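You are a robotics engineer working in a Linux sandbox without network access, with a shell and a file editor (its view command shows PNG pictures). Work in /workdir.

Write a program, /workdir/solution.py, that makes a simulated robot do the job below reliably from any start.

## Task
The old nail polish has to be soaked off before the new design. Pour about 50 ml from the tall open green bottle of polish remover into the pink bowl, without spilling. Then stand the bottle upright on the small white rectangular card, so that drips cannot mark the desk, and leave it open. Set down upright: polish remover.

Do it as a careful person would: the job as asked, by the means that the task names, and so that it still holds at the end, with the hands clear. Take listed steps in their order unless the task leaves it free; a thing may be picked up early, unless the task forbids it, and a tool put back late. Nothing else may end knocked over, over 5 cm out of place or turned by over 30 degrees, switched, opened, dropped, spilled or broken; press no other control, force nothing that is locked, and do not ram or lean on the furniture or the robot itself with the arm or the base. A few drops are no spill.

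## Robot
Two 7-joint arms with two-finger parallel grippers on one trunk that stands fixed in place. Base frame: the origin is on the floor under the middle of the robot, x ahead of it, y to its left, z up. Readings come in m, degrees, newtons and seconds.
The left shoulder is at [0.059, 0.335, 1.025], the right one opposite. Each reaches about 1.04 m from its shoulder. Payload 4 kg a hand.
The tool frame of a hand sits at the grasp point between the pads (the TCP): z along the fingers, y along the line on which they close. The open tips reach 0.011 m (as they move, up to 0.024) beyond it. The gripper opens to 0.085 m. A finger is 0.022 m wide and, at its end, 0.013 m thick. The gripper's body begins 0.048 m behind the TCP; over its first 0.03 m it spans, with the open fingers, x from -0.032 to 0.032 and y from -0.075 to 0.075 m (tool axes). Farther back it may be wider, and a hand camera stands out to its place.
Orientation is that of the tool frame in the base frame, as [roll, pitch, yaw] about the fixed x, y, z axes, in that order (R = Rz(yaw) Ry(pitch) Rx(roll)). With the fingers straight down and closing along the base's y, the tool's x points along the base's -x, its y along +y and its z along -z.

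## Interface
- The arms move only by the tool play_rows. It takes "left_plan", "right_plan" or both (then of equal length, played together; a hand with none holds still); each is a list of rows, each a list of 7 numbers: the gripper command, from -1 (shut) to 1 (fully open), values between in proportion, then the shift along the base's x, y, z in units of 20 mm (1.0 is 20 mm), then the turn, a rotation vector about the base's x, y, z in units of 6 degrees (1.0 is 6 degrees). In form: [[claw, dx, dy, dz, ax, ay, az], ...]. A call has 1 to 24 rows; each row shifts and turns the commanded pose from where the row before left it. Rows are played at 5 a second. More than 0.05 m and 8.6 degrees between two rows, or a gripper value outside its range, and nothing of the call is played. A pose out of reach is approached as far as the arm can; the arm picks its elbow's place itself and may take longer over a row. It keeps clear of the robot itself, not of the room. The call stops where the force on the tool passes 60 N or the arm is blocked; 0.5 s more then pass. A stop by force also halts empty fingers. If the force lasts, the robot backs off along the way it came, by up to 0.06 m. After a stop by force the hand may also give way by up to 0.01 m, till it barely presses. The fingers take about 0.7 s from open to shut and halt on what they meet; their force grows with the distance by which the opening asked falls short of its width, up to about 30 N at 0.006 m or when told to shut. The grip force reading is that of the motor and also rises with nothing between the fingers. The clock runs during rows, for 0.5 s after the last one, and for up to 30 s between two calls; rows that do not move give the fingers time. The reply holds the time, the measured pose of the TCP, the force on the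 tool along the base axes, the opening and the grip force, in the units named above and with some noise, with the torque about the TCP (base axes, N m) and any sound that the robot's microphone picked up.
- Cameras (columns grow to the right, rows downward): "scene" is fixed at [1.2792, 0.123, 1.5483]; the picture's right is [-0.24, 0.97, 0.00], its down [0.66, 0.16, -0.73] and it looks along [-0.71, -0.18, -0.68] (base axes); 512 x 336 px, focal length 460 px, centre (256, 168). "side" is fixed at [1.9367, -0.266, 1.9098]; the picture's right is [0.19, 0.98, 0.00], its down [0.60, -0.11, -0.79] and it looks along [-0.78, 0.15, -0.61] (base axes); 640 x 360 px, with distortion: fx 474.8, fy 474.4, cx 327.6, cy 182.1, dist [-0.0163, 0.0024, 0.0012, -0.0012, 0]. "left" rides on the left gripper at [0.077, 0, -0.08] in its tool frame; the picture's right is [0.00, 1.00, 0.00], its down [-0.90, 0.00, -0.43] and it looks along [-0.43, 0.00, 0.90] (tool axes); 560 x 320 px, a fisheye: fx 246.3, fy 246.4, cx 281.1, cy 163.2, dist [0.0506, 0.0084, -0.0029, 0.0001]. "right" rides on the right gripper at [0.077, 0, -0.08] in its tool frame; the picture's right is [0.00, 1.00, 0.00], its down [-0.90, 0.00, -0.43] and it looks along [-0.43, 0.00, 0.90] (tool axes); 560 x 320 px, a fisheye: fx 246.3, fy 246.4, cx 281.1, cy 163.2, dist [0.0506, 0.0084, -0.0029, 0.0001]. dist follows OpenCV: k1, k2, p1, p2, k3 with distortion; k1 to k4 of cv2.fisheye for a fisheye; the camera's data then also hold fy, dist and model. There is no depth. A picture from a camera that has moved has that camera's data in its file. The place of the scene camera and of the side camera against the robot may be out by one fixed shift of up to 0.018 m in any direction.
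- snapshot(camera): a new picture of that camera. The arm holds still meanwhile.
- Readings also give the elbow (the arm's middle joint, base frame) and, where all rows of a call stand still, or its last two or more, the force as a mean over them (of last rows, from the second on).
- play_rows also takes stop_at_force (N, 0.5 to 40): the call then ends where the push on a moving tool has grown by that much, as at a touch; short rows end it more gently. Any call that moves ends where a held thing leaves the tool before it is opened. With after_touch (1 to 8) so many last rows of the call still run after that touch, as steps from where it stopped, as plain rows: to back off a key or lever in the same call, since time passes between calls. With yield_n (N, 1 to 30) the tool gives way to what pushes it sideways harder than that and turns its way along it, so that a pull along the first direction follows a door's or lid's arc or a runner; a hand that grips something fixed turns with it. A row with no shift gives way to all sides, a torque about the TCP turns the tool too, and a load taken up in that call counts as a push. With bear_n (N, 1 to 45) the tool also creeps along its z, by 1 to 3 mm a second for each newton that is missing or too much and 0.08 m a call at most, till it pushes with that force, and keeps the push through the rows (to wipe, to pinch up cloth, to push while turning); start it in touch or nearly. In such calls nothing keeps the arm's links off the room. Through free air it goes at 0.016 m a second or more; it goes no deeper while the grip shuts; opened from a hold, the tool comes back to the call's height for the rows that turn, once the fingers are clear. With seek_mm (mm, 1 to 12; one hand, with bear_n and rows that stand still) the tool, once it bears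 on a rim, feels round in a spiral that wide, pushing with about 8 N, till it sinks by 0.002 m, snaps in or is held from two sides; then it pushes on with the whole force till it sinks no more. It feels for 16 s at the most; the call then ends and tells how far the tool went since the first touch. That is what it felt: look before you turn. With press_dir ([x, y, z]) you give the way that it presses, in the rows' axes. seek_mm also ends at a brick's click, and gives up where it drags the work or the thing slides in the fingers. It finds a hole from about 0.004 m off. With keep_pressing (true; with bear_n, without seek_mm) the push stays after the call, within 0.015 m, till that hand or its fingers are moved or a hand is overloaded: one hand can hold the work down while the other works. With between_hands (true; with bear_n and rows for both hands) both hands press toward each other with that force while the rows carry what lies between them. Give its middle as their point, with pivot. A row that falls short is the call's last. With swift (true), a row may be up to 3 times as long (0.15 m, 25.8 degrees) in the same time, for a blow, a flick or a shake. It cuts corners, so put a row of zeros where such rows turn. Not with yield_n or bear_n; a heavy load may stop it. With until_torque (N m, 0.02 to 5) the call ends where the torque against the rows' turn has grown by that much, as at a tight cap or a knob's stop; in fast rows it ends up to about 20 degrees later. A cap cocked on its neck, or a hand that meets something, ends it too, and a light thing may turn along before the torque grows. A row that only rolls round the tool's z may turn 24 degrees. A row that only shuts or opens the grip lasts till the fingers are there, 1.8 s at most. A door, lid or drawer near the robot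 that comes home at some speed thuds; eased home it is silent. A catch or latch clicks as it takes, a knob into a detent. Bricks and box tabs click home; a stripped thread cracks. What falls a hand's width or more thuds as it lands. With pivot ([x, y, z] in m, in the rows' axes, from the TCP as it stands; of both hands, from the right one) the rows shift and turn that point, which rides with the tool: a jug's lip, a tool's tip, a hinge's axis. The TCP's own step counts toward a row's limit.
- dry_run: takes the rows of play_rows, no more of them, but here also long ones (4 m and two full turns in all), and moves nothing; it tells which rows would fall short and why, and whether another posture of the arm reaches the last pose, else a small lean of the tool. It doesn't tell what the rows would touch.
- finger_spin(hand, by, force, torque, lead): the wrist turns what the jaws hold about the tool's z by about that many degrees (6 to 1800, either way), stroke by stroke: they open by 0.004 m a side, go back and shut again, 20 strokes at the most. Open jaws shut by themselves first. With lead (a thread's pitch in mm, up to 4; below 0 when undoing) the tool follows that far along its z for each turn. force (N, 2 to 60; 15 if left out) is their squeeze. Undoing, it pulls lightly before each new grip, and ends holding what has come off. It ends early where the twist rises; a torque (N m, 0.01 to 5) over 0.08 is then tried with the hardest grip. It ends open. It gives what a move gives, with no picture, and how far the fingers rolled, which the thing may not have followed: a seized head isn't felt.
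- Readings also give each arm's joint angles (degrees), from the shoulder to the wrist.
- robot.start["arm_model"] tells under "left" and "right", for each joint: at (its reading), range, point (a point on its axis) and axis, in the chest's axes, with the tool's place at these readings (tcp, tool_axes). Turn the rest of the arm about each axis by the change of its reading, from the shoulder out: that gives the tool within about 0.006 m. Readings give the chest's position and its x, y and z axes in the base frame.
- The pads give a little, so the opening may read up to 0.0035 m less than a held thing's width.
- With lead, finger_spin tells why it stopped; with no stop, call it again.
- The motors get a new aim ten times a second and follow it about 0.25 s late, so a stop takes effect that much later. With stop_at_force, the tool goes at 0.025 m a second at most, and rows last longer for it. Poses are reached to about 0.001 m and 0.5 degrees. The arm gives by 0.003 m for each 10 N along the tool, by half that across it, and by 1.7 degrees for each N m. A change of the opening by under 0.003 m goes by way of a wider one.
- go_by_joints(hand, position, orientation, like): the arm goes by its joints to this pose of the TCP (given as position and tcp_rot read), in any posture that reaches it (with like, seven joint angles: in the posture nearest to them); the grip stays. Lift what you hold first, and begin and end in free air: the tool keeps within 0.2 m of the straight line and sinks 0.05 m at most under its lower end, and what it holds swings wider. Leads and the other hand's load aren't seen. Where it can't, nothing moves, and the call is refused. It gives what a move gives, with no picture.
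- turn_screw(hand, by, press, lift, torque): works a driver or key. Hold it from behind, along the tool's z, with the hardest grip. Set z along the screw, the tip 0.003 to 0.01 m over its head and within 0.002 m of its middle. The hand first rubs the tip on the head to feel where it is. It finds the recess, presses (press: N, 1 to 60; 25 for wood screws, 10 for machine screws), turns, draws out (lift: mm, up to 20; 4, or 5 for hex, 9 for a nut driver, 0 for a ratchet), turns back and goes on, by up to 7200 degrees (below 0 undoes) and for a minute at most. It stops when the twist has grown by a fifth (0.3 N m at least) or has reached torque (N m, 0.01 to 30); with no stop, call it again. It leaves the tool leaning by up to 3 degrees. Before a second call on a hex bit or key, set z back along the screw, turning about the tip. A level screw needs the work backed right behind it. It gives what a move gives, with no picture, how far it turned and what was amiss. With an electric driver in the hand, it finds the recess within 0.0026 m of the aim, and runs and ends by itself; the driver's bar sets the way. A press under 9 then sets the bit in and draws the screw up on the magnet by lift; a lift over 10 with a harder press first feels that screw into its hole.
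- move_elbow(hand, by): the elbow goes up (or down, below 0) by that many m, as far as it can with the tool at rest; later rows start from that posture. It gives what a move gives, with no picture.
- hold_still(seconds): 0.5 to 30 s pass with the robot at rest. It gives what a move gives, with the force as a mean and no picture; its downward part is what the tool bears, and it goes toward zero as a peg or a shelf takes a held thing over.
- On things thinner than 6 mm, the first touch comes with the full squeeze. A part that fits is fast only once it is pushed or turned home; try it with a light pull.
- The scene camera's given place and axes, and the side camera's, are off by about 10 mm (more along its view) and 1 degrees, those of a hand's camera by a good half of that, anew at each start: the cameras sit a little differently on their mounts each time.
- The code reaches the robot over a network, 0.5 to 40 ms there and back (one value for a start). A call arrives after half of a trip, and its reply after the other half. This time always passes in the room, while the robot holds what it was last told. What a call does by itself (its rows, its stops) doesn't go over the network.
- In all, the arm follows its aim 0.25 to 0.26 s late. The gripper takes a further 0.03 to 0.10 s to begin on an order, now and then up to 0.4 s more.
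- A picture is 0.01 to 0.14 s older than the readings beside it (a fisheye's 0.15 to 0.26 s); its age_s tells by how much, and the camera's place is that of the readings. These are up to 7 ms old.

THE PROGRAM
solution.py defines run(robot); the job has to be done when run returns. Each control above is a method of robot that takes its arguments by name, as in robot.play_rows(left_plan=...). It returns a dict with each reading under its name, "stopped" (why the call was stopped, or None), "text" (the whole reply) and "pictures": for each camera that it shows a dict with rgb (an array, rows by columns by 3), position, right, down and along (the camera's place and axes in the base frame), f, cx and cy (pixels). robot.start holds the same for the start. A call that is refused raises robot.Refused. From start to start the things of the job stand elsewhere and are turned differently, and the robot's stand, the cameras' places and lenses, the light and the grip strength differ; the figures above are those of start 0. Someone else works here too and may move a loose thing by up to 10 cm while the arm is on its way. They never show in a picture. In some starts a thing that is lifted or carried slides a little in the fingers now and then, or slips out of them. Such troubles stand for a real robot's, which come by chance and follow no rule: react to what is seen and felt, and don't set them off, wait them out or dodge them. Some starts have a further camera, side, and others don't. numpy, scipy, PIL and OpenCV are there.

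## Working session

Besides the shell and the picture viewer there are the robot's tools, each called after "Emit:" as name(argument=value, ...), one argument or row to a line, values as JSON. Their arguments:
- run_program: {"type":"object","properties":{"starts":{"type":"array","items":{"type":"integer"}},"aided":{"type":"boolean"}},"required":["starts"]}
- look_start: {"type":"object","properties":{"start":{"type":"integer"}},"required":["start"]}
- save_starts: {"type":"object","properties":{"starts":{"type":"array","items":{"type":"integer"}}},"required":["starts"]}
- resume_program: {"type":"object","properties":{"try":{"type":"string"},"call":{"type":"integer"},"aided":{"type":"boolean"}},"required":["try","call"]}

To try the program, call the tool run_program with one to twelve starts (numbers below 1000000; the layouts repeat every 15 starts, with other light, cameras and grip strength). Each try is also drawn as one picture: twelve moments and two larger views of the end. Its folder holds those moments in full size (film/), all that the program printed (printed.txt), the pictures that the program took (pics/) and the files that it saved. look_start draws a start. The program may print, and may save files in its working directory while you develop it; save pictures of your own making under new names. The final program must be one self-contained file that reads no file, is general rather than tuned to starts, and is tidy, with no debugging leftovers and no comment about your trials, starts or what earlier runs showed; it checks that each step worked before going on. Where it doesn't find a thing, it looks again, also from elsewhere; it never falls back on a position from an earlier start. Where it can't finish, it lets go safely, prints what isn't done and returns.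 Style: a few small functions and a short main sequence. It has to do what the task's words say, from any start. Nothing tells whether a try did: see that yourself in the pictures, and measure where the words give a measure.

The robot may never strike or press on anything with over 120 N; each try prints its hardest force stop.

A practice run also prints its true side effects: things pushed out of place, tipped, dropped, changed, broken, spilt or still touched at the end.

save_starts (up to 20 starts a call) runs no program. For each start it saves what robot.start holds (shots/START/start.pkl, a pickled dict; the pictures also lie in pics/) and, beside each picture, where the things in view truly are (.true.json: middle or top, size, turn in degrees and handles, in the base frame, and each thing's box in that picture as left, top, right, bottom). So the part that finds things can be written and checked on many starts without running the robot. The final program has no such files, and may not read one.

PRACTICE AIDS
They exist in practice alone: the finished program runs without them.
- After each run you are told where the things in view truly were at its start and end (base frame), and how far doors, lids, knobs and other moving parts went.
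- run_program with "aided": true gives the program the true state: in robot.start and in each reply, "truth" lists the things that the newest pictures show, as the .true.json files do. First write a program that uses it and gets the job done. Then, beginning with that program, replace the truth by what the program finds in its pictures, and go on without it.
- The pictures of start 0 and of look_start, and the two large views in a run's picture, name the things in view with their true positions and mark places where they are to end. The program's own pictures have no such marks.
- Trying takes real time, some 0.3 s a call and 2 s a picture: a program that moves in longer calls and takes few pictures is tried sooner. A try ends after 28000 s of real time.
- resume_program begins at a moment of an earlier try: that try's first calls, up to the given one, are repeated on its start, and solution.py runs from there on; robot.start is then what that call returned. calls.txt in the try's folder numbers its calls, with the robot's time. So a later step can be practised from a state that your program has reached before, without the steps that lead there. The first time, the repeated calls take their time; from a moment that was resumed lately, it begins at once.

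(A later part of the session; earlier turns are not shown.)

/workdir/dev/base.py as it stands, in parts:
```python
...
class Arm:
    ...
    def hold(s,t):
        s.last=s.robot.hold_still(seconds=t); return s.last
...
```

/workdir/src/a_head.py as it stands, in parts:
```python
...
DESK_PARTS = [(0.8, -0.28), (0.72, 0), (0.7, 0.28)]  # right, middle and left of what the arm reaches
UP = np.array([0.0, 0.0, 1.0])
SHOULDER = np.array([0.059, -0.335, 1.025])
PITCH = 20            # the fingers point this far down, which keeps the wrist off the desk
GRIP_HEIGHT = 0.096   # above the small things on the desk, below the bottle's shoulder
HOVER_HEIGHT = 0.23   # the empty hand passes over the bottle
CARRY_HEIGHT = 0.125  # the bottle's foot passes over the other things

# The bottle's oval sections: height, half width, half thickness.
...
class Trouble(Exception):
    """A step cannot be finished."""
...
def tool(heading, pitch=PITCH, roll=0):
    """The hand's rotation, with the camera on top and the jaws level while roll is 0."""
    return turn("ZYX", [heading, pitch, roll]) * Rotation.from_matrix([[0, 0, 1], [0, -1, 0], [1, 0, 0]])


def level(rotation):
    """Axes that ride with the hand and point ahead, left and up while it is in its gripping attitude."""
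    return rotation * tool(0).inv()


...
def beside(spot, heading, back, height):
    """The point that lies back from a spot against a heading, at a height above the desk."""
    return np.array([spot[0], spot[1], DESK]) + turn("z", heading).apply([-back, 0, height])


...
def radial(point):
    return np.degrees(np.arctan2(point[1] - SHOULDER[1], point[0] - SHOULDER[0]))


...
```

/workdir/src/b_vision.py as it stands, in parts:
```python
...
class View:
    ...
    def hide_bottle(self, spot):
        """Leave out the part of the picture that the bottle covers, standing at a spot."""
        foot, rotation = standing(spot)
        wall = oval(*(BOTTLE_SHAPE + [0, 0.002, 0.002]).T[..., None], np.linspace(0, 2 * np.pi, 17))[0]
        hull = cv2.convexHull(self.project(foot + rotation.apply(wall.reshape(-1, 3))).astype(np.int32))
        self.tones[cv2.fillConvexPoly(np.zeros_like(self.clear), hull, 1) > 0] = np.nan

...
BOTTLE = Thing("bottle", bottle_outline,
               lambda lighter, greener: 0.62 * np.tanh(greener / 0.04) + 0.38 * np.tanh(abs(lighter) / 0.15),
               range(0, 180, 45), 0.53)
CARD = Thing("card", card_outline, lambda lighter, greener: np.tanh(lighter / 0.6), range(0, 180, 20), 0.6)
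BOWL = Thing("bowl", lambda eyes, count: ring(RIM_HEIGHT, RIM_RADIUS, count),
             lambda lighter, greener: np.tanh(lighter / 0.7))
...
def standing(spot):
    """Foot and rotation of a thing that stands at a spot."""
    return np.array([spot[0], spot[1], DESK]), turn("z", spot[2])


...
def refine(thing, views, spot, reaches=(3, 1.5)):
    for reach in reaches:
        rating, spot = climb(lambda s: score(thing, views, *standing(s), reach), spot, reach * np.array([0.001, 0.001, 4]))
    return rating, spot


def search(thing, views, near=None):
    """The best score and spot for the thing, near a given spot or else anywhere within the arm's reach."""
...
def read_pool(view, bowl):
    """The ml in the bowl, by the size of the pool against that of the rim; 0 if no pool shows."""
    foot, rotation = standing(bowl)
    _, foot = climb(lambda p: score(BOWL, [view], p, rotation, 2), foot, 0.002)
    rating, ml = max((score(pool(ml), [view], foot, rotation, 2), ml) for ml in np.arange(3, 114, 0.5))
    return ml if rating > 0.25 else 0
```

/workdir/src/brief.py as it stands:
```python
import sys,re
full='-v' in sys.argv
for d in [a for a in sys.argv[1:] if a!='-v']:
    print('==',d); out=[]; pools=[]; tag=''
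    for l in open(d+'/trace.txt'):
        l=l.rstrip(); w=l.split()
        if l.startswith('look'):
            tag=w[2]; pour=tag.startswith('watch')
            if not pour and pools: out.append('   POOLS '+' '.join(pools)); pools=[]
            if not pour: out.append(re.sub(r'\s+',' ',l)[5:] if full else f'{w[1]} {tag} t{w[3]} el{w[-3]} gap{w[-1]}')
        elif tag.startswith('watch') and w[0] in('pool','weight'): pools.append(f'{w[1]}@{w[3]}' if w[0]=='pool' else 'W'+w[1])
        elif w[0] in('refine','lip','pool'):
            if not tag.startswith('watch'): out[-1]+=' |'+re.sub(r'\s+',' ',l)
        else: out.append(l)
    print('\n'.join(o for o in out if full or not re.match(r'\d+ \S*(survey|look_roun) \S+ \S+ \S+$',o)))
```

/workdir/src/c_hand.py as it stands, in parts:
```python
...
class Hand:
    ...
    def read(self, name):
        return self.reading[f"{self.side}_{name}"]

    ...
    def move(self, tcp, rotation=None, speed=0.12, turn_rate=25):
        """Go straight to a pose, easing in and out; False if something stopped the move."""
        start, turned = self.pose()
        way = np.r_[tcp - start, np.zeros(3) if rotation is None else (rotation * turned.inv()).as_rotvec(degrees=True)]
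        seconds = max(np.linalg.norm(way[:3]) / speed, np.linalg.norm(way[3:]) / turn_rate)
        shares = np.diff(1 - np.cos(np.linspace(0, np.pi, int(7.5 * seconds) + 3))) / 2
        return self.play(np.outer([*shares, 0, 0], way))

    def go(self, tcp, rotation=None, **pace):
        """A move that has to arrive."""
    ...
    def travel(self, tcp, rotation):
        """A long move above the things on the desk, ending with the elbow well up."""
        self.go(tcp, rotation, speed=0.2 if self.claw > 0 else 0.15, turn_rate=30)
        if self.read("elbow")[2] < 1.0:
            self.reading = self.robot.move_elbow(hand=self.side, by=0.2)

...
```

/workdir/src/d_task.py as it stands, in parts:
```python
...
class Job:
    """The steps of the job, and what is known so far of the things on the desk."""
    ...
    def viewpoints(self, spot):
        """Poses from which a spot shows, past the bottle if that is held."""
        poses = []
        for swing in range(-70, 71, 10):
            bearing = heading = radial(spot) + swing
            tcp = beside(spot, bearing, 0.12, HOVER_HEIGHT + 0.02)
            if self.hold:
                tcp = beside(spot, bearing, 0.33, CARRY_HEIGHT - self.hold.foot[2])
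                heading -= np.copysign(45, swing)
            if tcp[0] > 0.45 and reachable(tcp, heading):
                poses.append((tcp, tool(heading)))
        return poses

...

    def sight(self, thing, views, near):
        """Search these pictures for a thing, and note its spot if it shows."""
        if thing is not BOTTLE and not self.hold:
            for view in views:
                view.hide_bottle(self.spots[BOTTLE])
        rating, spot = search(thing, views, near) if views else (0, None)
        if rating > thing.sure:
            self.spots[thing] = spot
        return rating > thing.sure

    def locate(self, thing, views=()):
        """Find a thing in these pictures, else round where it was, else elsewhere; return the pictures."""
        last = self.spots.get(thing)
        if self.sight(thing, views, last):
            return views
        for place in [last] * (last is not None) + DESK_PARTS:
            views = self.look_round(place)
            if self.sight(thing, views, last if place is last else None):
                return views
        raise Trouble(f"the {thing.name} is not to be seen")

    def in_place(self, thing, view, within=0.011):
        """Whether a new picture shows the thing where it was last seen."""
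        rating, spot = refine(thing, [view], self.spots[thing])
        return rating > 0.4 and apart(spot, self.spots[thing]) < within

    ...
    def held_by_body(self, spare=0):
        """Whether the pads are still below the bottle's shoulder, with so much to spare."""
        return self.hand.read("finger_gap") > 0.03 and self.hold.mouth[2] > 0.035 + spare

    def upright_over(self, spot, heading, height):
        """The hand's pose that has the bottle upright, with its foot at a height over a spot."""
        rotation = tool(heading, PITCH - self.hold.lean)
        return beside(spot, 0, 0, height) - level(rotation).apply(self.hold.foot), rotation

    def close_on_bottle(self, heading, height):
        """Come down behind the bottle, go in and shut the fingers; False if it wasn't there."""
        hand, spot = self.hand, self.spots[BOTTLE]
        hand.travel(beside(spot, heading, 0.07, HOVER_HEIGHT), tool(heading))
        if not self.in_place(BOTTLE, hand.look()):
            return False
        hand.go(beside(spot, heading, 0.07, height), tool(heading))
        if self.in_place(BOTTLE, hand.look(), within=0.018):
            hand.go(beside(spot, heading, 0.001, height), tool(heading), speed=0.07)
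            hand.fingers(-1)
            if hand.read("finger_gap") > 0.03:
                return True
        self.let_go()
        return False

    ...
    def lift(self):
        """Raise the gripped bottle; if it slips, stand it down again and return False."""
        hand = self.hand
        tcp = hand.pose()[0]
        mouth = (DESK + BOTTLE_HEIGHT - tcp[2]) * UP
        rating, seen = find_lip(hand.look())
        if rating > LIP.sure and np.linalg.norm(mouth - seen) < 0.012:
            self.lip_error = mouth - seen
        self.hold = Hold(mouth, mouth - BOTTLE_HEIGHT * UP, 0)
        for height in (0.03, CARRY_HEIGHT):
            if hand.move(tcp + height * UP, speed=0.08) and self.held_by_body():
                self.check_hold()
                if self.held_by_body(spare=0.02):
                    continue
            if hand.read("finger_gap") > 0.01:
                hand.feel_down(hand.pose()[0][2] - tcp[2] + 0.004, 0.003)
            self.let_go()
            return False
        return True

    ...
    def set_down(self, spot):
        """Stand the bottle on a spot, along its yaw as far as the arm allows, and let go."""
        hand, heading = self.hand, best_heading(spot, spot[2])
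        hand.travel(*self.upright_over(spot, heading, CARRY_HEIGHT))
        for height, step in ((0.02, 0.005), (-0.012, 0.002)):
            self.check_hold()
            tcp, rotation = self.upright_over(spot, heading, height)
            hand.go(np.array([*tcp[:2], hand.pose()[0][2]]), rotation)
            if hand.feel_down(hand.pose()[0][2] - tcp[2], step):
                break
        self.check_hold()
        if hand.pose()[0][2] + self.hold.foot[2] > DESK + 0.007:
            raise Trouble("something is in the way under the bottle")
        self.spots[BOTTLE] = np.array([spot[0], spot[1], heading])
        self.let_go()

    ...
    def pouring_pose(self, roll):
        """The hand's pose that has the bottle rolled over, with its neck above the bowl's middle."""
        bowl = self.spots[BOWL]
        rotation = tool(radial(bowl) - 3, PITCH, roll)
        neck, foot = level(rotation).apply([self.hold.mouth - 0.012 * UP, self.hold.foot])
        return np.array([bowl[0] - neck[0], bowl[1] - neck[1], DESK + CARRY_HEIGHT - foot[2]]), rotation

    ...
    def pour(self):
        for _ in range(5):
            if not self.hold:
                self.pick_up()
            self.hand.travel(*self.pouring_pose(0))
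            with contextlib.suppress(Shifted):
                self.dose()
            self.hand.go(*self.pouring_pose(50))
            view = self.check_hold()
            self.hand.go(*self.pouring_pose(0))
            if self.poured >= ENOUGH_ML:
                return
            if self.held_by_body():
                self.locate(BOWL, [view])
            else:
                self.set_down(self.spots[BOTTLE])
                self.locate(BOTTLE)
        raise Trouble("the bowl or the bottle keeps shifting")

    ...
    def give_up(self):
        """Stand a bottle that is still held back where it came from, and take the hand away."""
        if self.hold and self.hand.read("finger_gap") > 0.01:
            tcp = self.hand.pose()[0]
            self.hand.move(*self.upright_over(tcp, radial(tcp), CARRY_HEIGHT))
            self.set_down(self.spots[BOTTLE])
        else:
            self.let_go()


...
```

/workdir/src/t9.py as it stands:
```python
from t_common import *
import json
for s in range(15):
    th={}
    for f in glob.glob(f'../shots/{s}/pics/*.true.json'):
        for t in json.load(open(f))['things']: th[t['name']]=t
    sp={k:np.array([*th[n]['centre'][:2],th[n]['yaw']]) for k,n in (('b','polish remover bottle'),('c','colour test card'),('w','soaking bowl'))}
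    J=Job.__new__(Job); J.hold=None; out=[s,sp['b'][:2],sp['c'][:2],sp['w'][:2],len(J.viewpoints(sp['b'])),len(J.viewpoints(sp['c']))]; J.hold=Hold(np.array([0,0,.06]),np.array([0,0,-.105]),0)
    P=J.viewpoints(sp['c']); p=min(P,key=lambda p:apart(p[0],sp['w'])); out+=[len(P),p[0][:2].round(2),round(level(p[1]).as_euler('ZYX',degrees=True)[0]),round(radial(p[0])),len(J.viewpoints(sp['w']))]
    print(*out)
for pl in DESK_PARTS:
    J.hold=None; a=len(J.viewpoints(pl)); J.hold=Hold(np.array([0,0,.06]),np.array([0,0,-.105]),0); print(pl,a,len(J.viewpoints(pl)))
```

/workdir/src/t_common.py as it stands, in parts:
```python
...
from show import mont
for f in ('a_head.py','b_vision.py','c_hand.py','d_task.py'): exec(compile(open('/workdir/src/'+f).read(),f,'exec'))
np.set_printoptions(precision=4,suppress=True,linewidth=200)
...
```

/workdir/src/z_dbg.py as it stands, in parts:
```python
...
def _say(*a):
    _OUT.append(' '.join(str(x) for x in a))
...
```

```bash
cd /workdir/src; python - <<'E'
p='a_head.py'; s=open(p).read()
s=s.replace('''CARRY_HEIGHT = 0.125  # the bottle's foot passes over the other things
''','''CARRY_HEIGHT = 0.26   # the bottle passes over the other things, even if it slides down to its lip
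POUR_HEIGHT = 0.125   # of the tipped bottle's foot; the hand on its side stays above the other things
''')
open(p,'w').write(s)
p='b_vision.py'; s=open(p).read()
s=s.replace('''    foot, rotation = standing(bowl)
''','''    foot, rotation = standing(refine(BOWL, [view], bowl)[1])
''')
open(p,'w').write(s)
p='d_task.py'; s=open(p).read()
s=s.replace('''                tcp = beside(spot, bearing, 0.33, CARRY_HEIGHT - self.hold.foot[2])
''','''                tcp = beside(spot, bearing, 0.35, CARRY_HEIGHT)
''')
a=s.index('    def sight('); b=s.index('    def in_place(')
s=s[:a]+'''    def locate(self, thing, views=()):
        """Find a thing in these pictures, else round where it was, else from elsewhere; return the pictures."""
        last = self.spots.get(thing)
        places = DESK_PARTS if last is None else [last, *DESK_PARTS]
        for views in filter(None, itertools.chain([views], map(self.look_round, places))):
            if thing is not BOTTLE and not self.hold:
                for view in views:
                    view.hide_bottle(self.spots[BOTTLE])
            rating, spot = search(thing, views, last)
            if rating > thing.sure:
                self.spots[thing] = spot
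                return views
        raise Trouble(f"the {thing.name} is not to be seen")

'''+s[b:]
a=s.index('    def upright_over('); b=s.index('    def close_on_bottle(')
s=s[:a]+'''    def upright_over(self, spot, heading, height=None):
        """The hand's pose that has the bottle upright over a spot: as it is carried, or with its foot at a height."""
        rotation = tool(heading, PITCH - self.hold.lean)
        foot = level(rotation).apply(self.hold.foot)
        return beside(spot, 0, 0, CARRY_HEIGHT + foot[2] if height is None else height) - foot, rotation

'''+s[b:]
s=s.replace('''        for height in (0.03, CARRY_HEIGHT):
            if hand.move(tcp + height * UP, speed=0.08) and self.held_by_body():''','''        for height in (GRIP_HEIGHT + 0.03, CARRY_HEIGHT):
            if hand.move(beside(tcp, 0, 0, height), speed=0.08) and self.held_by_body():''')
s=s.replace('hand.travel(*self.upright_over(spot, heading, CARRY_HEIGHT))','hand.travel(*self.upright_over(spot, heading))')
s=s.replace('DESK + CARRY_HEIGHT - foot[2]]), rotation','DESK + POUR_HEIGHT - foot[2]]), rotation')
s=s.replace('''            self.hand.travel(*self.pouring_pose(0))
''','''            bowl = self.spots[BOWL]
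            self.hand.travel(*self.upright_over(bowl, radial(bowl)))
''')
s=s.replace('''            self.hand.go(*self.pouring_pose(0))
''','''            self.hand.go(*self.upright_over(bowl, radial(bowl)))
''')
s=s.replace('self.upright_over(tcp, radial(tcp), CARRY_HEIGHT)','self.upright_over(tcp, radial(tcp))')
open(p,'w').write(s)
E
grep -n CARRY_H *.py | grep -v '^t' | cut -c1-150; python t9.py | cut -c1-120 | sed -n '3p;11,12p;16,18p'
cat > y_exp.py <<'E'


_S={}
_survey=Job.survey
def _sv(self):
    _survey(self); rng=np.random.default_rng(int(self.robot.start['pictures']['right']['rgb'].sum())); _S['rng']=rng
    for th in (BOTTLE,BOWL,CARD):
        a=rng.uniform(0,6.28); d=rng.uniform(.03,.1)*np.array([np.cos(a),np.sin(a),0])
        if th is BOWL and np.hypot(*(self.spots[th]+d)[:2]-SHOULDER[:2])>.95: d=-d
        self.spots[th]=self.spots[th]+d; _say('!! belief',th.name,d.round(3))
Job.survey=_sv
_hb=Job.held_by_body
def _hb2(self,spare=0):
    if self.poured>20 and _S.get('slid',0)<2 and not spare: _S['slid']=_S.get('slid',0)+1; _say('!! fake slide'); return False
    return _hb(self,spare)
Job.held_by_body=_hb2
_sd=Job.set_down
def _sd2(self,spot):
    if spot is self.spots[CARD] and 'late' not in _S:
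        _S['late']=1; self.spots[CARD]=spot=spot+[.03,0,0]; _say('!! late card')
    _sd(self,spot)
Job.set_down=_sd2
E
cat a_head.py b_vision.py c_hand.py d_task.py y_exp.py z_dbg.py > ../solution.py; python -c "import ast;ast.parse(open('/workdir/solution.py').read())"
```

```text
a_head.py:27:CARRY_HEIGHT = 0.26   # the bottle passes over the other things, even if it slides down to its lip
d_task.py:44:                tcp = beside(spot, bearing, 0.35, CARRY_HEIGHT)
d_task.py:100:        return beside(spot, 0, 0, CARRY_HEIGHT + foot[2] if height is None else height) - foot, rotation
d_task.py:143:        for height in (GRIP_HEIGHT + 0.03, CARRY_HEIGHT):
2 [ 0.681 -0.326] [ 0.929 -0.301] [0.68 0.28] 10 11 15 [0.8  0.02] -23 26 7
10 [ 0.874 -0.301] [ 0.679 -0.326] [0.668 0.244] 13 10 6 [0.55 0.  ] -24 34 6
11 [ 0.782 -0.348] [ 0.617 -0.362] [0.656 0.188] 13 8 3 [ 0.51 -0.03] -28 34 4
(0.8, -0.28) 13 9
(0.72, 0) 13 5
(0.7, 0.28) 11 7
```

Emit:
run_program(
  starts=[34,39,40,44,50,56],
  aided=true,
)

```text
start 34: the program ran to its end; ended at 709 s after 258 calls; force stops 0; side effects: none; picture: runs/017_start34/film.png
truly, at the start (base frame, m): polish remover bottle middle [0.764, -0.136, 0.832], turned -94.0 degrees; soaking bowl middle [0.69, 0.3, 0.773], turned -90.0 degrees; colour test card middle [0.862, -0.321, 0.75], turned -70.0 degrees; top coat brush cap middle [0.728, -0.207, 0.79], turned 170.0 degrees; mobile phone middle [0.695, -0.225, 0.756], turned -172.0 degrees; top coat bottle middle [0.728, -0.207, 0.78], turned 170.0 degrees; remover cap middle [0.66, -0.06, 0.759], turned -90.0 degrees; dotting tool middle [0.702, -0.092, 0.753], turned 65.0 degrees; cotton wad middle [0.668, 0.0, 0.757]; used cotton swab middle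 [0.724, -0.104, 0.753], turned 75.0 degrees; red glitter pot lid middle [0.779, -0.188, 0.763], turned -90.0 degrees
truly, at the end (base frame, m): polish remover bottle middle [0.86, -0.32, 0.833], turned 127.0 degrees; soaking bowl middle [0.69, 0.3, 0.773], turned -90.0 degrees; colour test card middle [0.862, -0.321, 0.75], turned -70.0 degrees; top coat brush cap middle [0.728, -0.207, 0.79], turned 170.0 degrees; cotton ball bag middle [0.91, -0.223, 0.778]; top coat bottle middle [0.728, -0.207, 0.78], turned 170.0 degrees; mobile phone middle [0.695, -0.225, 0.756], turned -172.0 degrees; red glitter pot lid middle [0.779, -0.188, 0.763], turned -90.0 degrees; cotton ball middle [0.804, -0.18, 0.764]; red rhinestone lid middle [1.021, -0.263, 0.765], turned to -0.0 degrees (shut 0.0, open 110.0); silver rhinestone lid middle [1.055, -0.263, 0.765], turned to -0.0 degrees (shut 0.0, open 110.0); rhinestone case middle [1.055, -0.26, 0.757], turned -90.0 degrees; blue rhinestone lid middle [1.089, -0.263, 0.765], turned to -0.0 degrees (shut 0.0, open 110.0); electric nail file middle [0.655, 0.471, 0.76], turned -90.0 degrees; computer mouse middle [0.898, -0.082, 0.8], turned -106.0 degrees; white polish brush cap middle [0.788, -0.06, 0.792], turned 180.0 degrees
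truly, parts that move: dial turns from 0 (shut) to 355 (open) degrees: 0 at the start, 0 to 0 on the way, 0 at the end; sanding bit turns from 0 (shut) to 360 (open) degrees: 0 at the start, 0 to 0 on the way, 0 at the end; electric file switch slides from 0 (shut) to 9 (open) mm: 0 at the start, 0 to 0 on the way, 0 at the end; mouse wheel turns from 0 (shut) to 360 (open) degrees: 0 at the start, 0 to 0 on the way, 0 at the end; red rhinestone lid turns from 0 (shut) to 110 (open) degrees: -0 at the start, -0 to -0 on the way, -0 at the end; laptop latch slides from 0 (shut) to 6 (open) mm: 0 at the start, 0 to 0 on the way, 0 at the end; laptop lid turns from 0 (shut) to 125 (open) degrees: -0 at the start, -0 to -0 on the way, -0 at the end; silver rhinestone lid turns from 0 (shut) to 110 (open) degrees: -0 at the start, -0 to -0 on the way, -0 at the end
Poured 51 ml; the open bottle stands on the card.

start 39: the program ran to its end; ended at 587 s after 198 calls; force stops 0; side effects: none; picture: runs/017_start39/film.png
truly, at the start (base frame, m): polish remover bottle middle [0.714, -0.086, 0.832], turned -94.0 degrees; soaking bowl middle [0.636, 0.276, 0.773], turned 83.0 degrees; colour test card middle [0.828, -0.269, 0.75], turned 110.0 degrees; cotton wad middle [0.618, 0.05, 0.757]; remover cap middle [0.61, -0.01, 0.759], turned -90.0 degrees; clear palette dish middle [0.682, 0.139, 0.756], turned 161.0 degrees; base coat brush cap middle [0.745, 0.183, 0.794], turned -174.0 degrees; red polish brush cap middle [0.737, 0.107, 0.796], turned -165.0 degrees; top coat brush cap middle [0.678, -0.157, 0.79], turned 170.0 degrees; coral polish brush cap middle [0.735, 0.048, 0.791], turned 180.0 degrees; mobile phone middle [0.645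, -0.175, 0.756], turned -172.0 degrees; top coat bottle middle [0.678, -0.157, 0.78], turned 170.0 degrees; base coat bottle middle [0.745, 0.183, 0.778], turned -174.0 degrees; red polish bottle middle [0.737, 0.107, 0.775], turned -165.0 degrees; white polish brush cap middle [0.739, -0.01, 0.792], turned 180.0 degrees; dotting tool middle [0.652, -0.042, 0.753], turned 65.0 degrees
truly, at the end (base frame, m): polish remover bottle middle [0.827, -0.271, 0.833], turned 117.0 degrees; soaking bowl middle [0.636, 0.276, 0.773], turned 83.0 degrees; colour test card middle [0.828, -0.269, 0.75], turned 110.0 degrees; cotton ball bag middle [0.86, -0.173, 0.778]; top coat brush cap middle [0.678, -0.157, 0.79], turned 170.0 degrees; top coat bottle middle [0.678, -0.157, 0.78], turned 170.0 degrees; red glitter pot lid middle [0.729, -0.138, 0.763], turned -90.0 degrees; cotton ball middle [0.754, -0.13, 0.764]; mobile phone middle [0.645, -0.175, 0.756], turned -172.0 degrees; red rhinestone lid middle [0.971, -0.213, 0.765], turned to -0.0 degrees (shut 0.0, open 110.0); silver rhinestone lid middle [1.005, -0.213, 0.765], turned to -0.0 degrees (shut 0.0, open 110.0); electric nail file middle [0.605, 0.521, 0.76], turned -90.0 degrees; rhinestone case middle [1.005, -0.21, 0.757], turned -90.0 degrees; blue rhinestone lid middle [1.039, -0.213, 0.765], turned to -0.0 degrees (shut 0.0, open 110.0); computer mouse middle [0.849, -0.032, 0.8], turned -106.0 degrees; clean cotton swab middle [0.66, 0.488, 0.753], turned -98.0 degrees
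truly, parts that move: fan rotor turns from 0 (shut) to 360 (open) degrees: -0 at the start, -0 to -0 on the way, -0 at the end; sanding bit turns from 0 (shut) to 360 (open) degrees: 0 at the start, 0 to 0 on the way, 0 at the end; mouse wheel turns from 0 (shut) to 360 (open) degrees: 0 at the start, 0 to 0 on the way, 0 at the end; red rhinestone lid turns from 0 (shut) to 110 (open) degrees: -0 at the start, -0 to -0 on the way, -0 at the end; silver rhinestone lid turns from 0 (shut) to 110 (open) degrees: -0 at the start, -0 to -0 on the way, -0 at the end; blue rhinestone lid turns from 0 (shut) to 110 (open) degrees: -0 at the start, -0 to -0 on the way, -0 at the end
Poured 51 ml; the open bottle stands on the card.

start 40: the program ran to its end; ended at 606 s after 214 calls; force stops 0; side effects: none; picture: runs/017_start40/film.png
truly, at the start (base frame, m): polish remover bottle middle [0.874, -0.301, 0.832], turned -94.0 degrees; soaking bowl middle [0.668, 0.244, 0.773], turned 2.0 degrees; colour test card middle [0.679, -0.326, 0.75], turned 13.0 degrees; top coat brush cap middle [0.678, -0.207, 0.79], turned 170.0 degrees; mobile phone middle [0.645, -0.225, 0.756], turned -172.0 degrees; top coat bottle middle [0.678, -0.207, 0.78], turned 170.0 degrees; dotting tool middle [0.652, -0.092, 0.753], turned 65.0 degrees; remover cap middle [0.61, -0.06, 0.759], turned -90.0 degrees; red glitter pot lid middle [0.729, -0.188, 0.763], turned -90.0 degrees; used cotton swab middle [0.674, -0.104, 0.753], turned 75.0 degrees
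truly, at the end (base frame, m): polish remover bottle middle [0.679, -0.327, 0.833], turned -164.0 degrees; soaking bowl middle [0.668, 0.244, 0.773], turned 2.0 degrees; colour test card middle [0.679, -0.326, 0.75], turned 13.0 degrees; top coat brush cap middle [0.678, -0.207, 0.79], turned 170.0 degrees; mobile phone middle [0.645, -0.225, 0.756], turned -172.0 degrees; top coat bottle middle [0.678, -0.207, 0.78], turned 170.0 degrees; red glitter pot lid middle [0.729, -0.188, 0.763], turned -90.0 degrees; cotton ball middle [0.754, -0.18, 0.764]; electric nail file middle [0.605, 0.471, 0.76], turned -90.0 degrees; cotton ball bag middle [0.86, -0.223, 0.778]; dotting tool middle [0.652, -0.092, 0.753], turned 65.0 degrees; used cotton swab middle [0.674, -0.104, 0.753], turned 75.0 degrees; fan rotor middle [0.695, 0.768, 0.818], turned to -0.0 degrees (shut 0.0, open 360.0); white polish brush cap middle [0.738, -0.06, 0.792], turned 180.0 degrees; nail drying fan middle [0.695, 0.767, 0.81], turned -90.0 degrees; remover cap middle [0.61, -0.06, 0.759], turned -90.0 degrees
truly, parts that move: sanding bit turns from 0 (shut) to 360 (open) degrees: 0 at the start, 0 to 0 on the way, 0 at the end; fan rotor turns from 0 (shut) to 360 (open) degrees: -0 at the start, -0 to -0 on the way, -0 at the end; red rhinestone lid turns from 0 (shut) to 110 (open) degrees: -0 at the start, -0 to -0 on the way, -0 at the end; silver rhinestone lid turns from 0 (shut) to 110 (open) degrees: -0 at the start, -0 to -0 on the way, -0 at the end; blue rhinestone lid turns from 0 (shut) to 110 (open) degrees: -0 at the start, -0 to -0 on the way, -0 at the end; mouse wheel turns from 0 (shut) to 360 (open) degrees: 0 at the start, 0 to 0 on the way, 0 at the end; phone wake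 button slides from 0 (shut) to 1 (open) mm: -0 at the start, -0 to -0 on the way, -0 at the end
Poured 50 ml; the open bottle stands on the card.

start 44: the program ran to its end; ended at 710 s after 255 calls; force stops 0; side effects: none; picture: runs/017_start44/film.png
truly, at the start (base frame, m): polish remover bottle middle [0.714, -0.136, 0.832], turned -94.0 degrees; soaking bowl middle [0.635, 0.327, 0.773], turned 175.0 degrees; colour test card middle [0.862, -0.316, 0.75], turned -46.0 degrees; top coat brush cap middle [0.678, -0.207, 0.79], turned 170.0 degrees; mobile phone middle [0.645, -0.225, 0.756], turned -172.0 degrees; top coat bottle middle [0.678, -0.207, 0.78], turned 170.0 degrees; dotting tool middle [0.652, -0.092, 0.753], turned 65.0 degrees; remover cap middle [0.61, -0.06, 0.759], turned -90.0 degrees; red glitter pot lid middle [0.729, -0.188, 0.763], turned -90.0 degrees; used cotton swab middle [0.674, -0.104, 0.753], turned 75.0 degrees; cotton ball middle [0.754, -0.18, 0.764]; white polish brush cap middle [0.738, -0.06, 0.792], turned 180.0 degrees; cotton wad middle [0.618, 0.0, 0.757]; white polish bottle middle [0.738, -0.06, 0.775], turned 180.0 degrees; liner brush middle [0.696, -0.017, 0.753], turned 120.0 degrees; coral polish brush cap middle [0.735, -0.002, 0.791], turned 180.0 degrees
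truly, at the end (base frame, m): polish remover bottle middle [0.858, -0.315, 0.833], turned 141.0 degrees; soaking bowl middle [0.635, 0.327, 0.773], turned 175.0 degrees; colour test card middle [0.861, -0.314, 0.75], turned -51.0 degrees; cotton ball bag middle [0.86, -0.223, 0.778]; top coat brush cap middle [0.678, -0.207, 0.79], turned 170.0 degrees; red rhinestone lid middle [0.971, -0.263, 0.765], turned to -0.0 degrees (shut 0.0, open 110.0); top coat bottle middle [0.678, -0.207, 0.78], turned 170.0 degrees; red glitter pot lid middle [0.729, -0.188, 0.763], turned -90.0 degrees; cotton ball middle [0.754, -0.18, 0.764]; silver rhinestone lid middle [1.005, -0.263, 0.765], turned to -0.0 degrees (shut 0.0, open 110.0); mobile phone middle [0.645, -0.225, 0.756], turned -172.0 degrees; rhinestone case middle [1.005, -0.26, 0.757], turned -90.0 degrees; blue rhinestone lid middle [1.039, -0.263, 0.765], turned to -0.0 degrees (shut 0.0, open 110.0); electric nail file middle [0.605, 0.471, 0.76], turned -90.0 degrees; computer mouse middle [0.848, -0.082, 0.8], turned -106.0 degrees; white polish brush cap middle [0.738, -0.06, 0.792], turned 180.0 degrees
truly, parts that move: fan rotor turns from 0 (shut) to 360 (open) degrees: -0 at the start, -0 to -0 on the way, -0 at the end; mouse wheel turns from 0 (shut) to 360 (open) degrees: 0 at the start, 0 to 0 on the way, 0 at the end; sanding bit turns from 0 (shut) to 360 (open) degrees: 0 at the start, 0 to 0 on the way, 0 at the end; electric file switch slides from 0 (shut) to 9 (open) mm: 0 at the start, 0 to 0 on the way, 0 at the end; laptop lid turns from 0 (shut) to 125 (open) degrees: -0 at the start, -0 to -0 on the way, -0 at the end; red rhinestone lid turns from 0 (shut) to 110 (open) degrees: -0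 at the start, -0 to -0 on the way, -0 at the end; silver rhinestone lid turns from 0 (shut) to 110 (open) degrees: -0 at the start, -0 to -0 on the way, -0 at the end; blue rhinestone lid turns from 0 (shut) to 110 (open) degrees: -0 at the start, -0 to -0 on the way, -0 at the end
Poured 56 ml; the open bottle stands on the card.

start 50: the program ran to its end; ended at 648 s after 203 calls; force stops 0; side effects: none; picture: runs/017_start50/film.png
truly, at the start (base frame, m): polish remover bottle middle [0.814, -0.136, 0.832], turned -94.0 degrees; soaking bowl middle [0.74, 0.3, 0.773], turned -90.0 degrees; colour test card middle [0.854, -0.316, 0.75], turned -90.0 degrees; cotton wad middle [0.718, 0.0, 0.757]
truly, at the end (base frame, m): polish remover bottle middle [0.852, -0.316, 0.833], turned -111.0 degrees; soaking bowl middle [0.74, 0.3, 0.773], turned -90.0 degrees; colour test card middle [0.854, -0.316, 0.75], turned -90.0 degrees; top coat brush cap middle [0.778, -0.207, 0.79], turned 170.0 degrees; top coat bottle middle [0.778, -0.207, 0.78], turned 170.0 degrees; mobile phone middle [0.745, -0.225, 0.756], turned -172.0 degrees; red glitter pot lid middle [0.829, -0.188, 0.763], turned -90.0 degrees; cotton ball bag middle [0.96, -0.223, 0.778]; cotton ball middle [0.854, -0.18, 0.764]; dial middle [0.09, 0.63, 0.908], turned to 0.0 degrees (shut 0.0, open 355.0); kitchen timer middle [0.09, 0.63, 0.877], turned -10.0 degrees; red rhinestone lid middle [1.071, -0.263, 0.765], turned to -0.0 degrees (shut 0.0, open 110.0); used cotton swab middle [0.774, -0.104, 0.753], turned 75.0 degrees; dotting tool middle [0.752, -0.092, 0.753], turned 65.0 degrees; white polish brush cap middle [0.838, -0.06, 0.792], turned 180.0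 degrees; silver rhinestone lid middle [1.105, -0.263, 0.765], turned to -0.0 degrees (shut 0.0, open 110.0)
truly, parts that move: dial turns from 0 (shut) to 355 (open) degrees: 0 at the start, 0 to 0 on the way, 0 at the end; mouse wheel turns from 0 (shut) to 360 (open) degrees: 0 at the start, 0 to 0 on the way, 0 at the end; sanding bit turns from 0 (shut) to 360 (open) degrees: 0 at the start, 0 to 0 on the way, 0 at the end; red rhinestone lid turns from 0 (shut) to 110 (open) degrees: -0 at the start, -0 to -0 on the way, -0 at the end; silver rhinestone lid turns from 0 (shut) to 110 (open) degrees: -0 at the start, -0 to -0 on the way, -0 at the end; blue rhinestone lid turns from 0 (shut) to 110 (open) degrees: -0 at the start, -0 to -0 on the way, -0 at the end
Poured 50 ml; the open bottle stands on the card.

start 56: the program ran to its end; ended at 543 s after 189 calls; force stops 0; side effects: none; picture: runs/017_start56/film.png
truly, at the start (base frame, m): polish remover bottle middle [0.782, -0.348, 0.832], turned 9.0 degrees; soaking bowl middle [0.656, 0.188, 0.773], turned -92.0 degrees; colour test card middle [0.617, -0.362, 0.75], turned -18.0 degrees; top coat brush cap middle [0.678, -0.257, 0.79], turned 170.0 degrees; mobile phone middle [0.645, -0.275, 0.756], turned -172.0 degrees; top coat bottle middle [0.678, -0.257, 0.78], turned 170.0 degrees
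truly, at the end (base frame, m): polish remover bottle middle [0.617, -0.363, 0.833], turned -21.0 degrees; soaking bowl middle [0.656, 0.188, 0.773], turned -92.0 degrees; colour test card middle [0.617, -0.362, 0.75], turned -18.0 degrees; top coat brush cap middle [0.678, -0.257, 0.79], turned 170.0 degrees; mobile phone middle [0.645, -0.275, 0.756], turned -172.0 degrees; top coat bottle middle [0.678, -0.257, 0.78], turned 170.0 degrees; red glitter pot lid middle [0.729, -0.238, 0.763], turned -90.0 degrees; dotting tool middle [0.652, -0.142, 0.753], turned 65.0 degrees; used cotton swab middle [0.674, -0.154, 0.753], turned 75.0 degrees; cotton ball middle [0.754, -0.23, 0.764]; remover cap middle [0.61, -0.11, 0.759], turned -90.0 degrees; white polish brush cap middle [0.738, -0.11, 0.792], turned 180.0 degrees; white polish bottle middle [0.738, -0.11, 0.775], turned 180.0 degrees; cotton wad middle [0.618, -0.05, 0.757]; liner brush middle [0.696, -0.067, 0.753], turned 120.0 degrees; coral polish brush cap middle [0.735, -0.052, 0.791], turned 180.0 degrees
truly, parts that move: fan rotor turns from 0 (shut) to 360 (open) degrees: -0 at the start, -0 to -0 on the way, -0 at the end; fan switch slides from 0 (shut) to 14 (open) mm: 0 at the start, 0 to 0 on the way, 0 at the end; electric file switch slides from 0 (shut) to 9 (open) mm: 0 at the start, 0 to 0 on the way, 0 at the end; sanding bit turns from 0 (shut) to 360 (open) degrees: 0 at the start, 0 to 0 on the way, 0 at the end; mouse wheel turns from 0 (shut) to 360 (open) degrees: 0 at the start, 0 to 0 on the way, 0 at the end; red rhinestone lid turns from 0 (shut) to 110 (open) degrees: -0 at the start, -0 to -0 on the way, -0 at the end; silver rhinestone lid turns from 0 (shut) to 110 (open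) degrees: -0 at the start, -0 to -0 on the way, -0 at the end; phone wake button slides from 0 (shut) to 1 (open) mm: -0 at the start, -0 to -0 on the way, -0 at the end
Poured 48 ml; the open bottle stands on the card.
```

```bash
cd /workdir; python src/sum.py runs/017_start* | sed 's/!! fake slide//g; s/!! late card//; s/!! belief//g' | cut -c1-700
```

```text
== 017_start34 | pools 0 W1.39 0 0 0 0 0 23 27 28 34.5 41 41.5 46.5 51 W0.95 51 | lipz [66, 39, 66, 55, 40, 38, 67, 37, 67, 36, 68, 62, 68, 62] min 0.54 | elbow 1.04
   4:bo0.68[-0.5,-0.8,0.6] 4:ca0.84[0.5,-0.3,0.2] 4:bo0.77[2.3,1.2,68.2] 8:bo0.62[0.1,-1.0,2.7] 15:bo0.69[-0.4,-1.7,-1.0] 22:bo0.76[0.8,-0.0,-87.9] 37:bo0.66[-0.4,-0.9,2.0] 44:bo0.69[-0.1,-1.5,2.3] 51:bo0.67[-0.8,-1.2,-0.6] 66:ca0.75[2.1,-1.6,-1.6] 72:bo0.68[1.8,-0.9,-3.2] 72:ca0.81[-0.0,-0.7,0.1] 84:bo0.74[-0.5,0.0,-3.5] 84:ca0.81[-0.4,-0.3,1.0]
   {'bottle': (0.27, 5.8), 'card': (0.34, 12.6), 'bowl': (0.02, 5.9)}  bottle [ 0.056 -0.031  0.   ]  bowl [-0.035 -0.059 -0.   ]  card [0.054 0.065 0.   ]    FINAL [-2.0, 1.0, 17.0] 0 real 2294
== 017_start39 | pools 0 W1.36 0 0 0 0 18.5 25 28 28.5 32.5 36 39 47 51 W0.91 51 | lipz [67] min 0.46 | elbow 0.96
   4:bo0.69[-0.6,-2.1,-0.6] 4:ca0.82[-0.7,-0.8,0.8] 4:bo0.76[0.4,-0.0,-85.9] 8:bo0.68[-0.9,-0.7,0.1] 15:bo0.69[-1.4,-1.3,-54.3] 30:bo0.66[-0.7,-1.3,2.1] 45:ca0.78[-1.2,-1.0,0.5] 51:bo0.71[-0.2,-1.0,-0.2] 51:ca0.8[-1.2,-0.7,0.3] 63:bo0.76[-0.3,-0.9,1.0] 63:ca0.81[-1.5,-0.8,0.5]
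   {'bottle': (0.22, 7.5), 'card': (0.78, 40.3), 'bowl': (0.05, 11.3)}  bottle [-0.026 -0.096  0.   ]  bowl [0.007 0.06  0.   ]  card [-0.035 -0.02   0.   ]    FINAL [-1.0, -2.0, 7.0] 0 real 2037
== 017_start40 | pools 0 W1.36 0 0 0 15.5 28.5 35 36.5 36 36.5 38 42 45.5 50 W0.91 50 | lipz [68] min 0.52 | elbow 1.03
   4:bo0.69[-0.4,-0.9,0.6] 4:ca0.84[1.3,-0.1,0.7] 4:bo0.78[2.9,0.9,-26.8] 8:bo0.67[1.1,-1.2,2.2] 13:bo0.69[1.5,-1.3,-1.8] 20:bo0.68[1.7,-0.5,29.3] 34:bo0.7[1.5,-0.2,0.1] 50:ca0.82[2.3,-1.3,0.1] 56:bo0.75[1.7,0.0,-0.6] 56:ca0.82[0.4,-0.3,0.7] 68:bo0.76[1.1,-0.6,-0.8] 68:ca0.81[0.7,-0.3,0.5]
   {'bottle': (0.07, 5.9), 'card': (0.19, 9.6), 'bowl': (0.07, 5.5)}  bottle [ 0.043 -0.076  0.   ]  bowl [-0.016  0.056  0.   ]  card [ 0.061 -0.068  0.   ]    FINAL [0.0, -1.0, 3.0] 0 real 2017
== 017_start44 | pools 0 W1.33 0 0 0 0 0 9.5 15 16 23 26 27.5 55.5 W0.95 55.5 | lipz [69, 62, 58, 53, 38, 68, 47, 68, 39, 68, 53, 69, 61, 55] min 0.53 | elbow 0.92
   4:bo0.7[-1.6,-1.0,0.7] 4:ca0.78[-1.2,-0.1,0.1] 4:bo0.7[-0.1,2.0,3.2] 8:bo0.73[-0.6,-0.3,0.7] 15:bo0.68[-0.3,-0.1,-0.9] 22:bo0.79[-0.6,-0.7,19.5] 40:bo0.69[0.2,0.0,0.0] 47:bo0.7[-0.1,-1.0,0.5] 54:bo0.67[-1.1,-0.7,-0.8] 65:ca0.69[-1.7,0.1,4.2] 71:bo0.61[-0.9,-2.3,-18.3] 71:ca0.81[-2.1,-0.1,0.5] 83:bo0.72[0.0,-0.1,2.5] 83:ca0.8[-0.8,0.1,0.2]
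   {'bottle': (0.18, 3.2), 'card': (0.28, 20.8), 'bowl': (0.07, 4.5)}  bottle [-0.062 -0.024  0.   ]  bowl [-0.042  0.01   0.   ]  card [ 0.037 -0.043  0.   ] STOP stopped in row 12 (right hand): the held thing left the tool; the commanded pose is now th [0.7125, -0.1377, 0.9856] 0.0    FINAL [-3.0, -1.0, 12.0] 0 real 2277
== 017_start50 | pools 0 W1.45 0 0 0 W1.4 0 0 15.5 24 W1.19 24 28.5 29 33 33.5 45 45.5 49.5 W0.94 49.5 | lipz [68] min 0.42 | elbow 0.94
   4:bo0.74[-0.7,-0.3,-1.0] 4:ca0.8[-0.1,0.7,0.1] 4:bo0.69[1.8,1.4,83.7] 8:bo0.69[-0.4,-0.5,-1.4] 15:bo0.55[1.3,1.5,-13.1] 32:bo0.65[-0.4,-1.0,-1.0] 47:ca0.84[-0.1,0.7,0.1] 53:bo0.68[0.8,-0.3,1.7] 53:ca0.8[-0.4,0.4,0.0] 65:bo0.73[0.5,0.2,0.8] 65:ca0.79[-0.5,0.3,0.2]
   {'bottle': (0.46, 13.0), 'card': (0.84, 42.9), 'bowl': (0.05, 16.3)}  bottle [-0.014 -0.061  0.   ]  bowl [ 0.032 -0.067  0.   ]  card [ 0.033 -0.028  0.   ]    FINAL [-2.0, 0.0, -21.0] 0 real 2258
== 017_start56 | pools 0 W1.37 0 0 0 0 0 26.5 35 36 39 44 48 W0.98 48 | lipz [67, 54, 67] min 0.49 | elbow 1.18
   4:bo0.66[2.1,-0.0,5.2] 4:ca0.79[0.8,-1.2,0.1] 4:bo0.74[1.6,-0.0,-39.2] 8:bo0.6[0.8,-1.4,-1.5] 15:bo0.47[0.7,-0.2,-79.0] 30:bo0.62[1.4,-1.5,-2.9] 43:ca0.84[0.3,-0.3,-0.1] 49:bo0.66[2.0,-1.1,-0.4] 49:ca0.74[-0.1,-0.8,-0.7] 61:bo0.73[1.5,-1.1,1.7] 61:ca0.77[-0.7,0.4,0.8]
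   {'bottle': (0.23, 7.6), 'card': (0.14, 5.4), 'bowl': (0.02, 0.9)}  bottle [0.014 0.027 0.   ]  bowl [0.062 0.078 0.   ]  card [-0.01  -0.033  0.   ]    FINAL [0.0, -1.0, -3.0] 0 real 1762
```

```bash
cd /workdir; grep -B7 -A3 'held thing left' runs/017_start44/trace.txt | cut -c1-170; python src/brief.py -v runs/017_start44 | grep -E '^(6[6-9]|7[0-3]) |search|STOP' | tail -16 | cut -c1-230; python src/brief.py -v runs/017_start50 | sed -n '9,14p' | cut -c1-230
```

```text
   refine bottle 0.72 shift 1.7 err [0.3, 1.1, 16.3]
look 10 pick_up/close_on_/_look 77.8 [ 0.707 -0.205  0.847] [ -36  105 -106   55   44   72   78] elbow 0.92 gap 0.0849
   refine bottle 0.62 shift 3.2 err [2.2, 1.2, 7.3]
look 11 pick_up/lift/_look 83.3 [ 0.713 -0.138  0.846] [ -32  106 -106   59   47   64   74] elbow 0.92 gap 0.0378
   lip 0.66 [ 4.8 -1.6 68.6] true centre [  2.2   0.1 -12.8] 1
look 12 lift/check_hol/_look 86.7 [ 0.714 -0.138  0.876] [ -32  103 -106   60   46   64   72] elbow 0.94 gap 0.0378
   lip 0.65 [ 5.1 -1.8 68.3] true centre [  2.   -0.2 -13.7] 0
   STOP stopped in row 12 (right hand): the held thing left the tool; the commanded pose is now th [0.7125, -0.1377, 0.9856] 0.0
look 13 locate/look_roun/_look 105.7 [ 0.625 -0.055  1.   ] [  53   52   -1   73 -110  -84   55] elbow 1.29 gap 0.0855
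look 14 locate/look_roun/_look 110.0 [ 0.598 -0.172  0.999] [  7  26 -12 138  -4 -53   7] elbow 1.4 gap 0.0855
look 15 locate/look_roun/_look 114.6 [ 0.686 -0.253  1.001] [-27  54 -14  70 120 -78 -60] elbow 1.28 gap 0.0855
   search bottle 0.67 [ 0.694 -0.131 78.197] err [-1.1, -0.7, -0.8]
   search card 0.69 [  0.86   -0.316 138.236] err [-1.7, 0.1, 4.2]
66 set_down/check_hol/_look 599.4 [ 0.894 -0.319 1.01 ] [ 42 77 86 54 -34 41 -49] elbow 1.11 gap 0.0361 | lip 0.78 [-4. -0.5 53.7] true centre [ -0.8 0.1 -27.6] 2
67 set_down/check_hol/_look 607.7 [ 0.894 -0.319 0.88 ] [ 42 89 86 56 -36 35 -57] elbow 1.03 gap 0.0361 | lip 0.78 [-4.2 -0.6 53.6] true centre [ -0.8 0.1 -28. ] 2
   STOP stopped in row 12 (right hand): the force on the tool changed by as much as was asked; the [0.8936, -0.319, 0.8619] 0.0361
68 set_down/check_hol/_look 613.8 [ 0.894 -0.319 0.862] [ 42 90 86 56 -38 35 -58] elbow 1.02 gap 0.0361 | lip 0.78 [-4.2 -0.9 53.7] true centre [ -1.1 -0.3 -28.1] 2
69 locate/look_roun/_look 624.5 [ 0.811 -0.226 1. ] [ 56 83 95 58 -29 53 -62] elbow 1.07 gap 0.0853
70 locate/look_roun/_look 628.4 [ 0.77 -0.319 1. ] [ 21 38 30 112 16 -39 -28] elbow 1.36 gap 0.0853
71 locate/look_roun/_look 632.2 [ 0.816 -0.41 1. ] [-21 61 19 54 90 -82 -69] elbow 1.23 gap 0.0853
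   search bottle 0.61 [  0.887  -0.316 125.706] err [-0.9, -2.3, -18.3]
   search card 0.81 [  0.86   -0.316 134.468] err [-2.1, -0.1, 0.5]
72 pick_up/close_on_/_look 641.8 [ 0.846 -0.259 0.979] [ 46 84 91 43 -23 61 -72] elbow 1.06 gap 0.0853 | refine bottle 0.73 shift 1.6 err [0.1, -1.1, 2.3]
73 pick_up/close_on_/_look 644.9 [ 0.846 -0.26 0.845] [ 46 95 89 43 -23 57 -82] elbow 0.98 gap 0.0853 | refine bottle 0.69 shift 1.1 err [0.1, -2.0, 3.7]
   STOP stopped in row 13 (right hand): the force on the tool changed by as much as was asked; the [0.8633, -0.3186, 0.8602] 0.036
   search bottle 0.72 [  0.858  -0.315 143.499] err [0.0, -0.1, 2.5]
   search card 0.8 [  0.86   -0.314 129.187] err [-0.8, 0.1, 0.2]
   search bowl 0.69 [ 0.742  0.301 -6.318] err [1.8, 1.4, 83.7]
!! belief bottle [-0.014 -0.061  0.   ]
!! belief bowl [ 0.032 -0.067  0.   ]
!! belief card [ 0.033 -0.028  0.   ]
5 pick_up/close_on_/_look 47.0 [ 0.785 -0.266 0.98 ] [-22 72 -15 32 124 -88 -77] elbow 1.15 gap 0.0851 | refine bottle 0.46 shift 13.0 err [-12.6, -48.6, -10.5]
6 locate/look_roun/_look 56.2 [ 0.721 -0.107 0.999] [ 45 59 5 56 -113 -81 66] elbow 1.24 gap 0.0851
```

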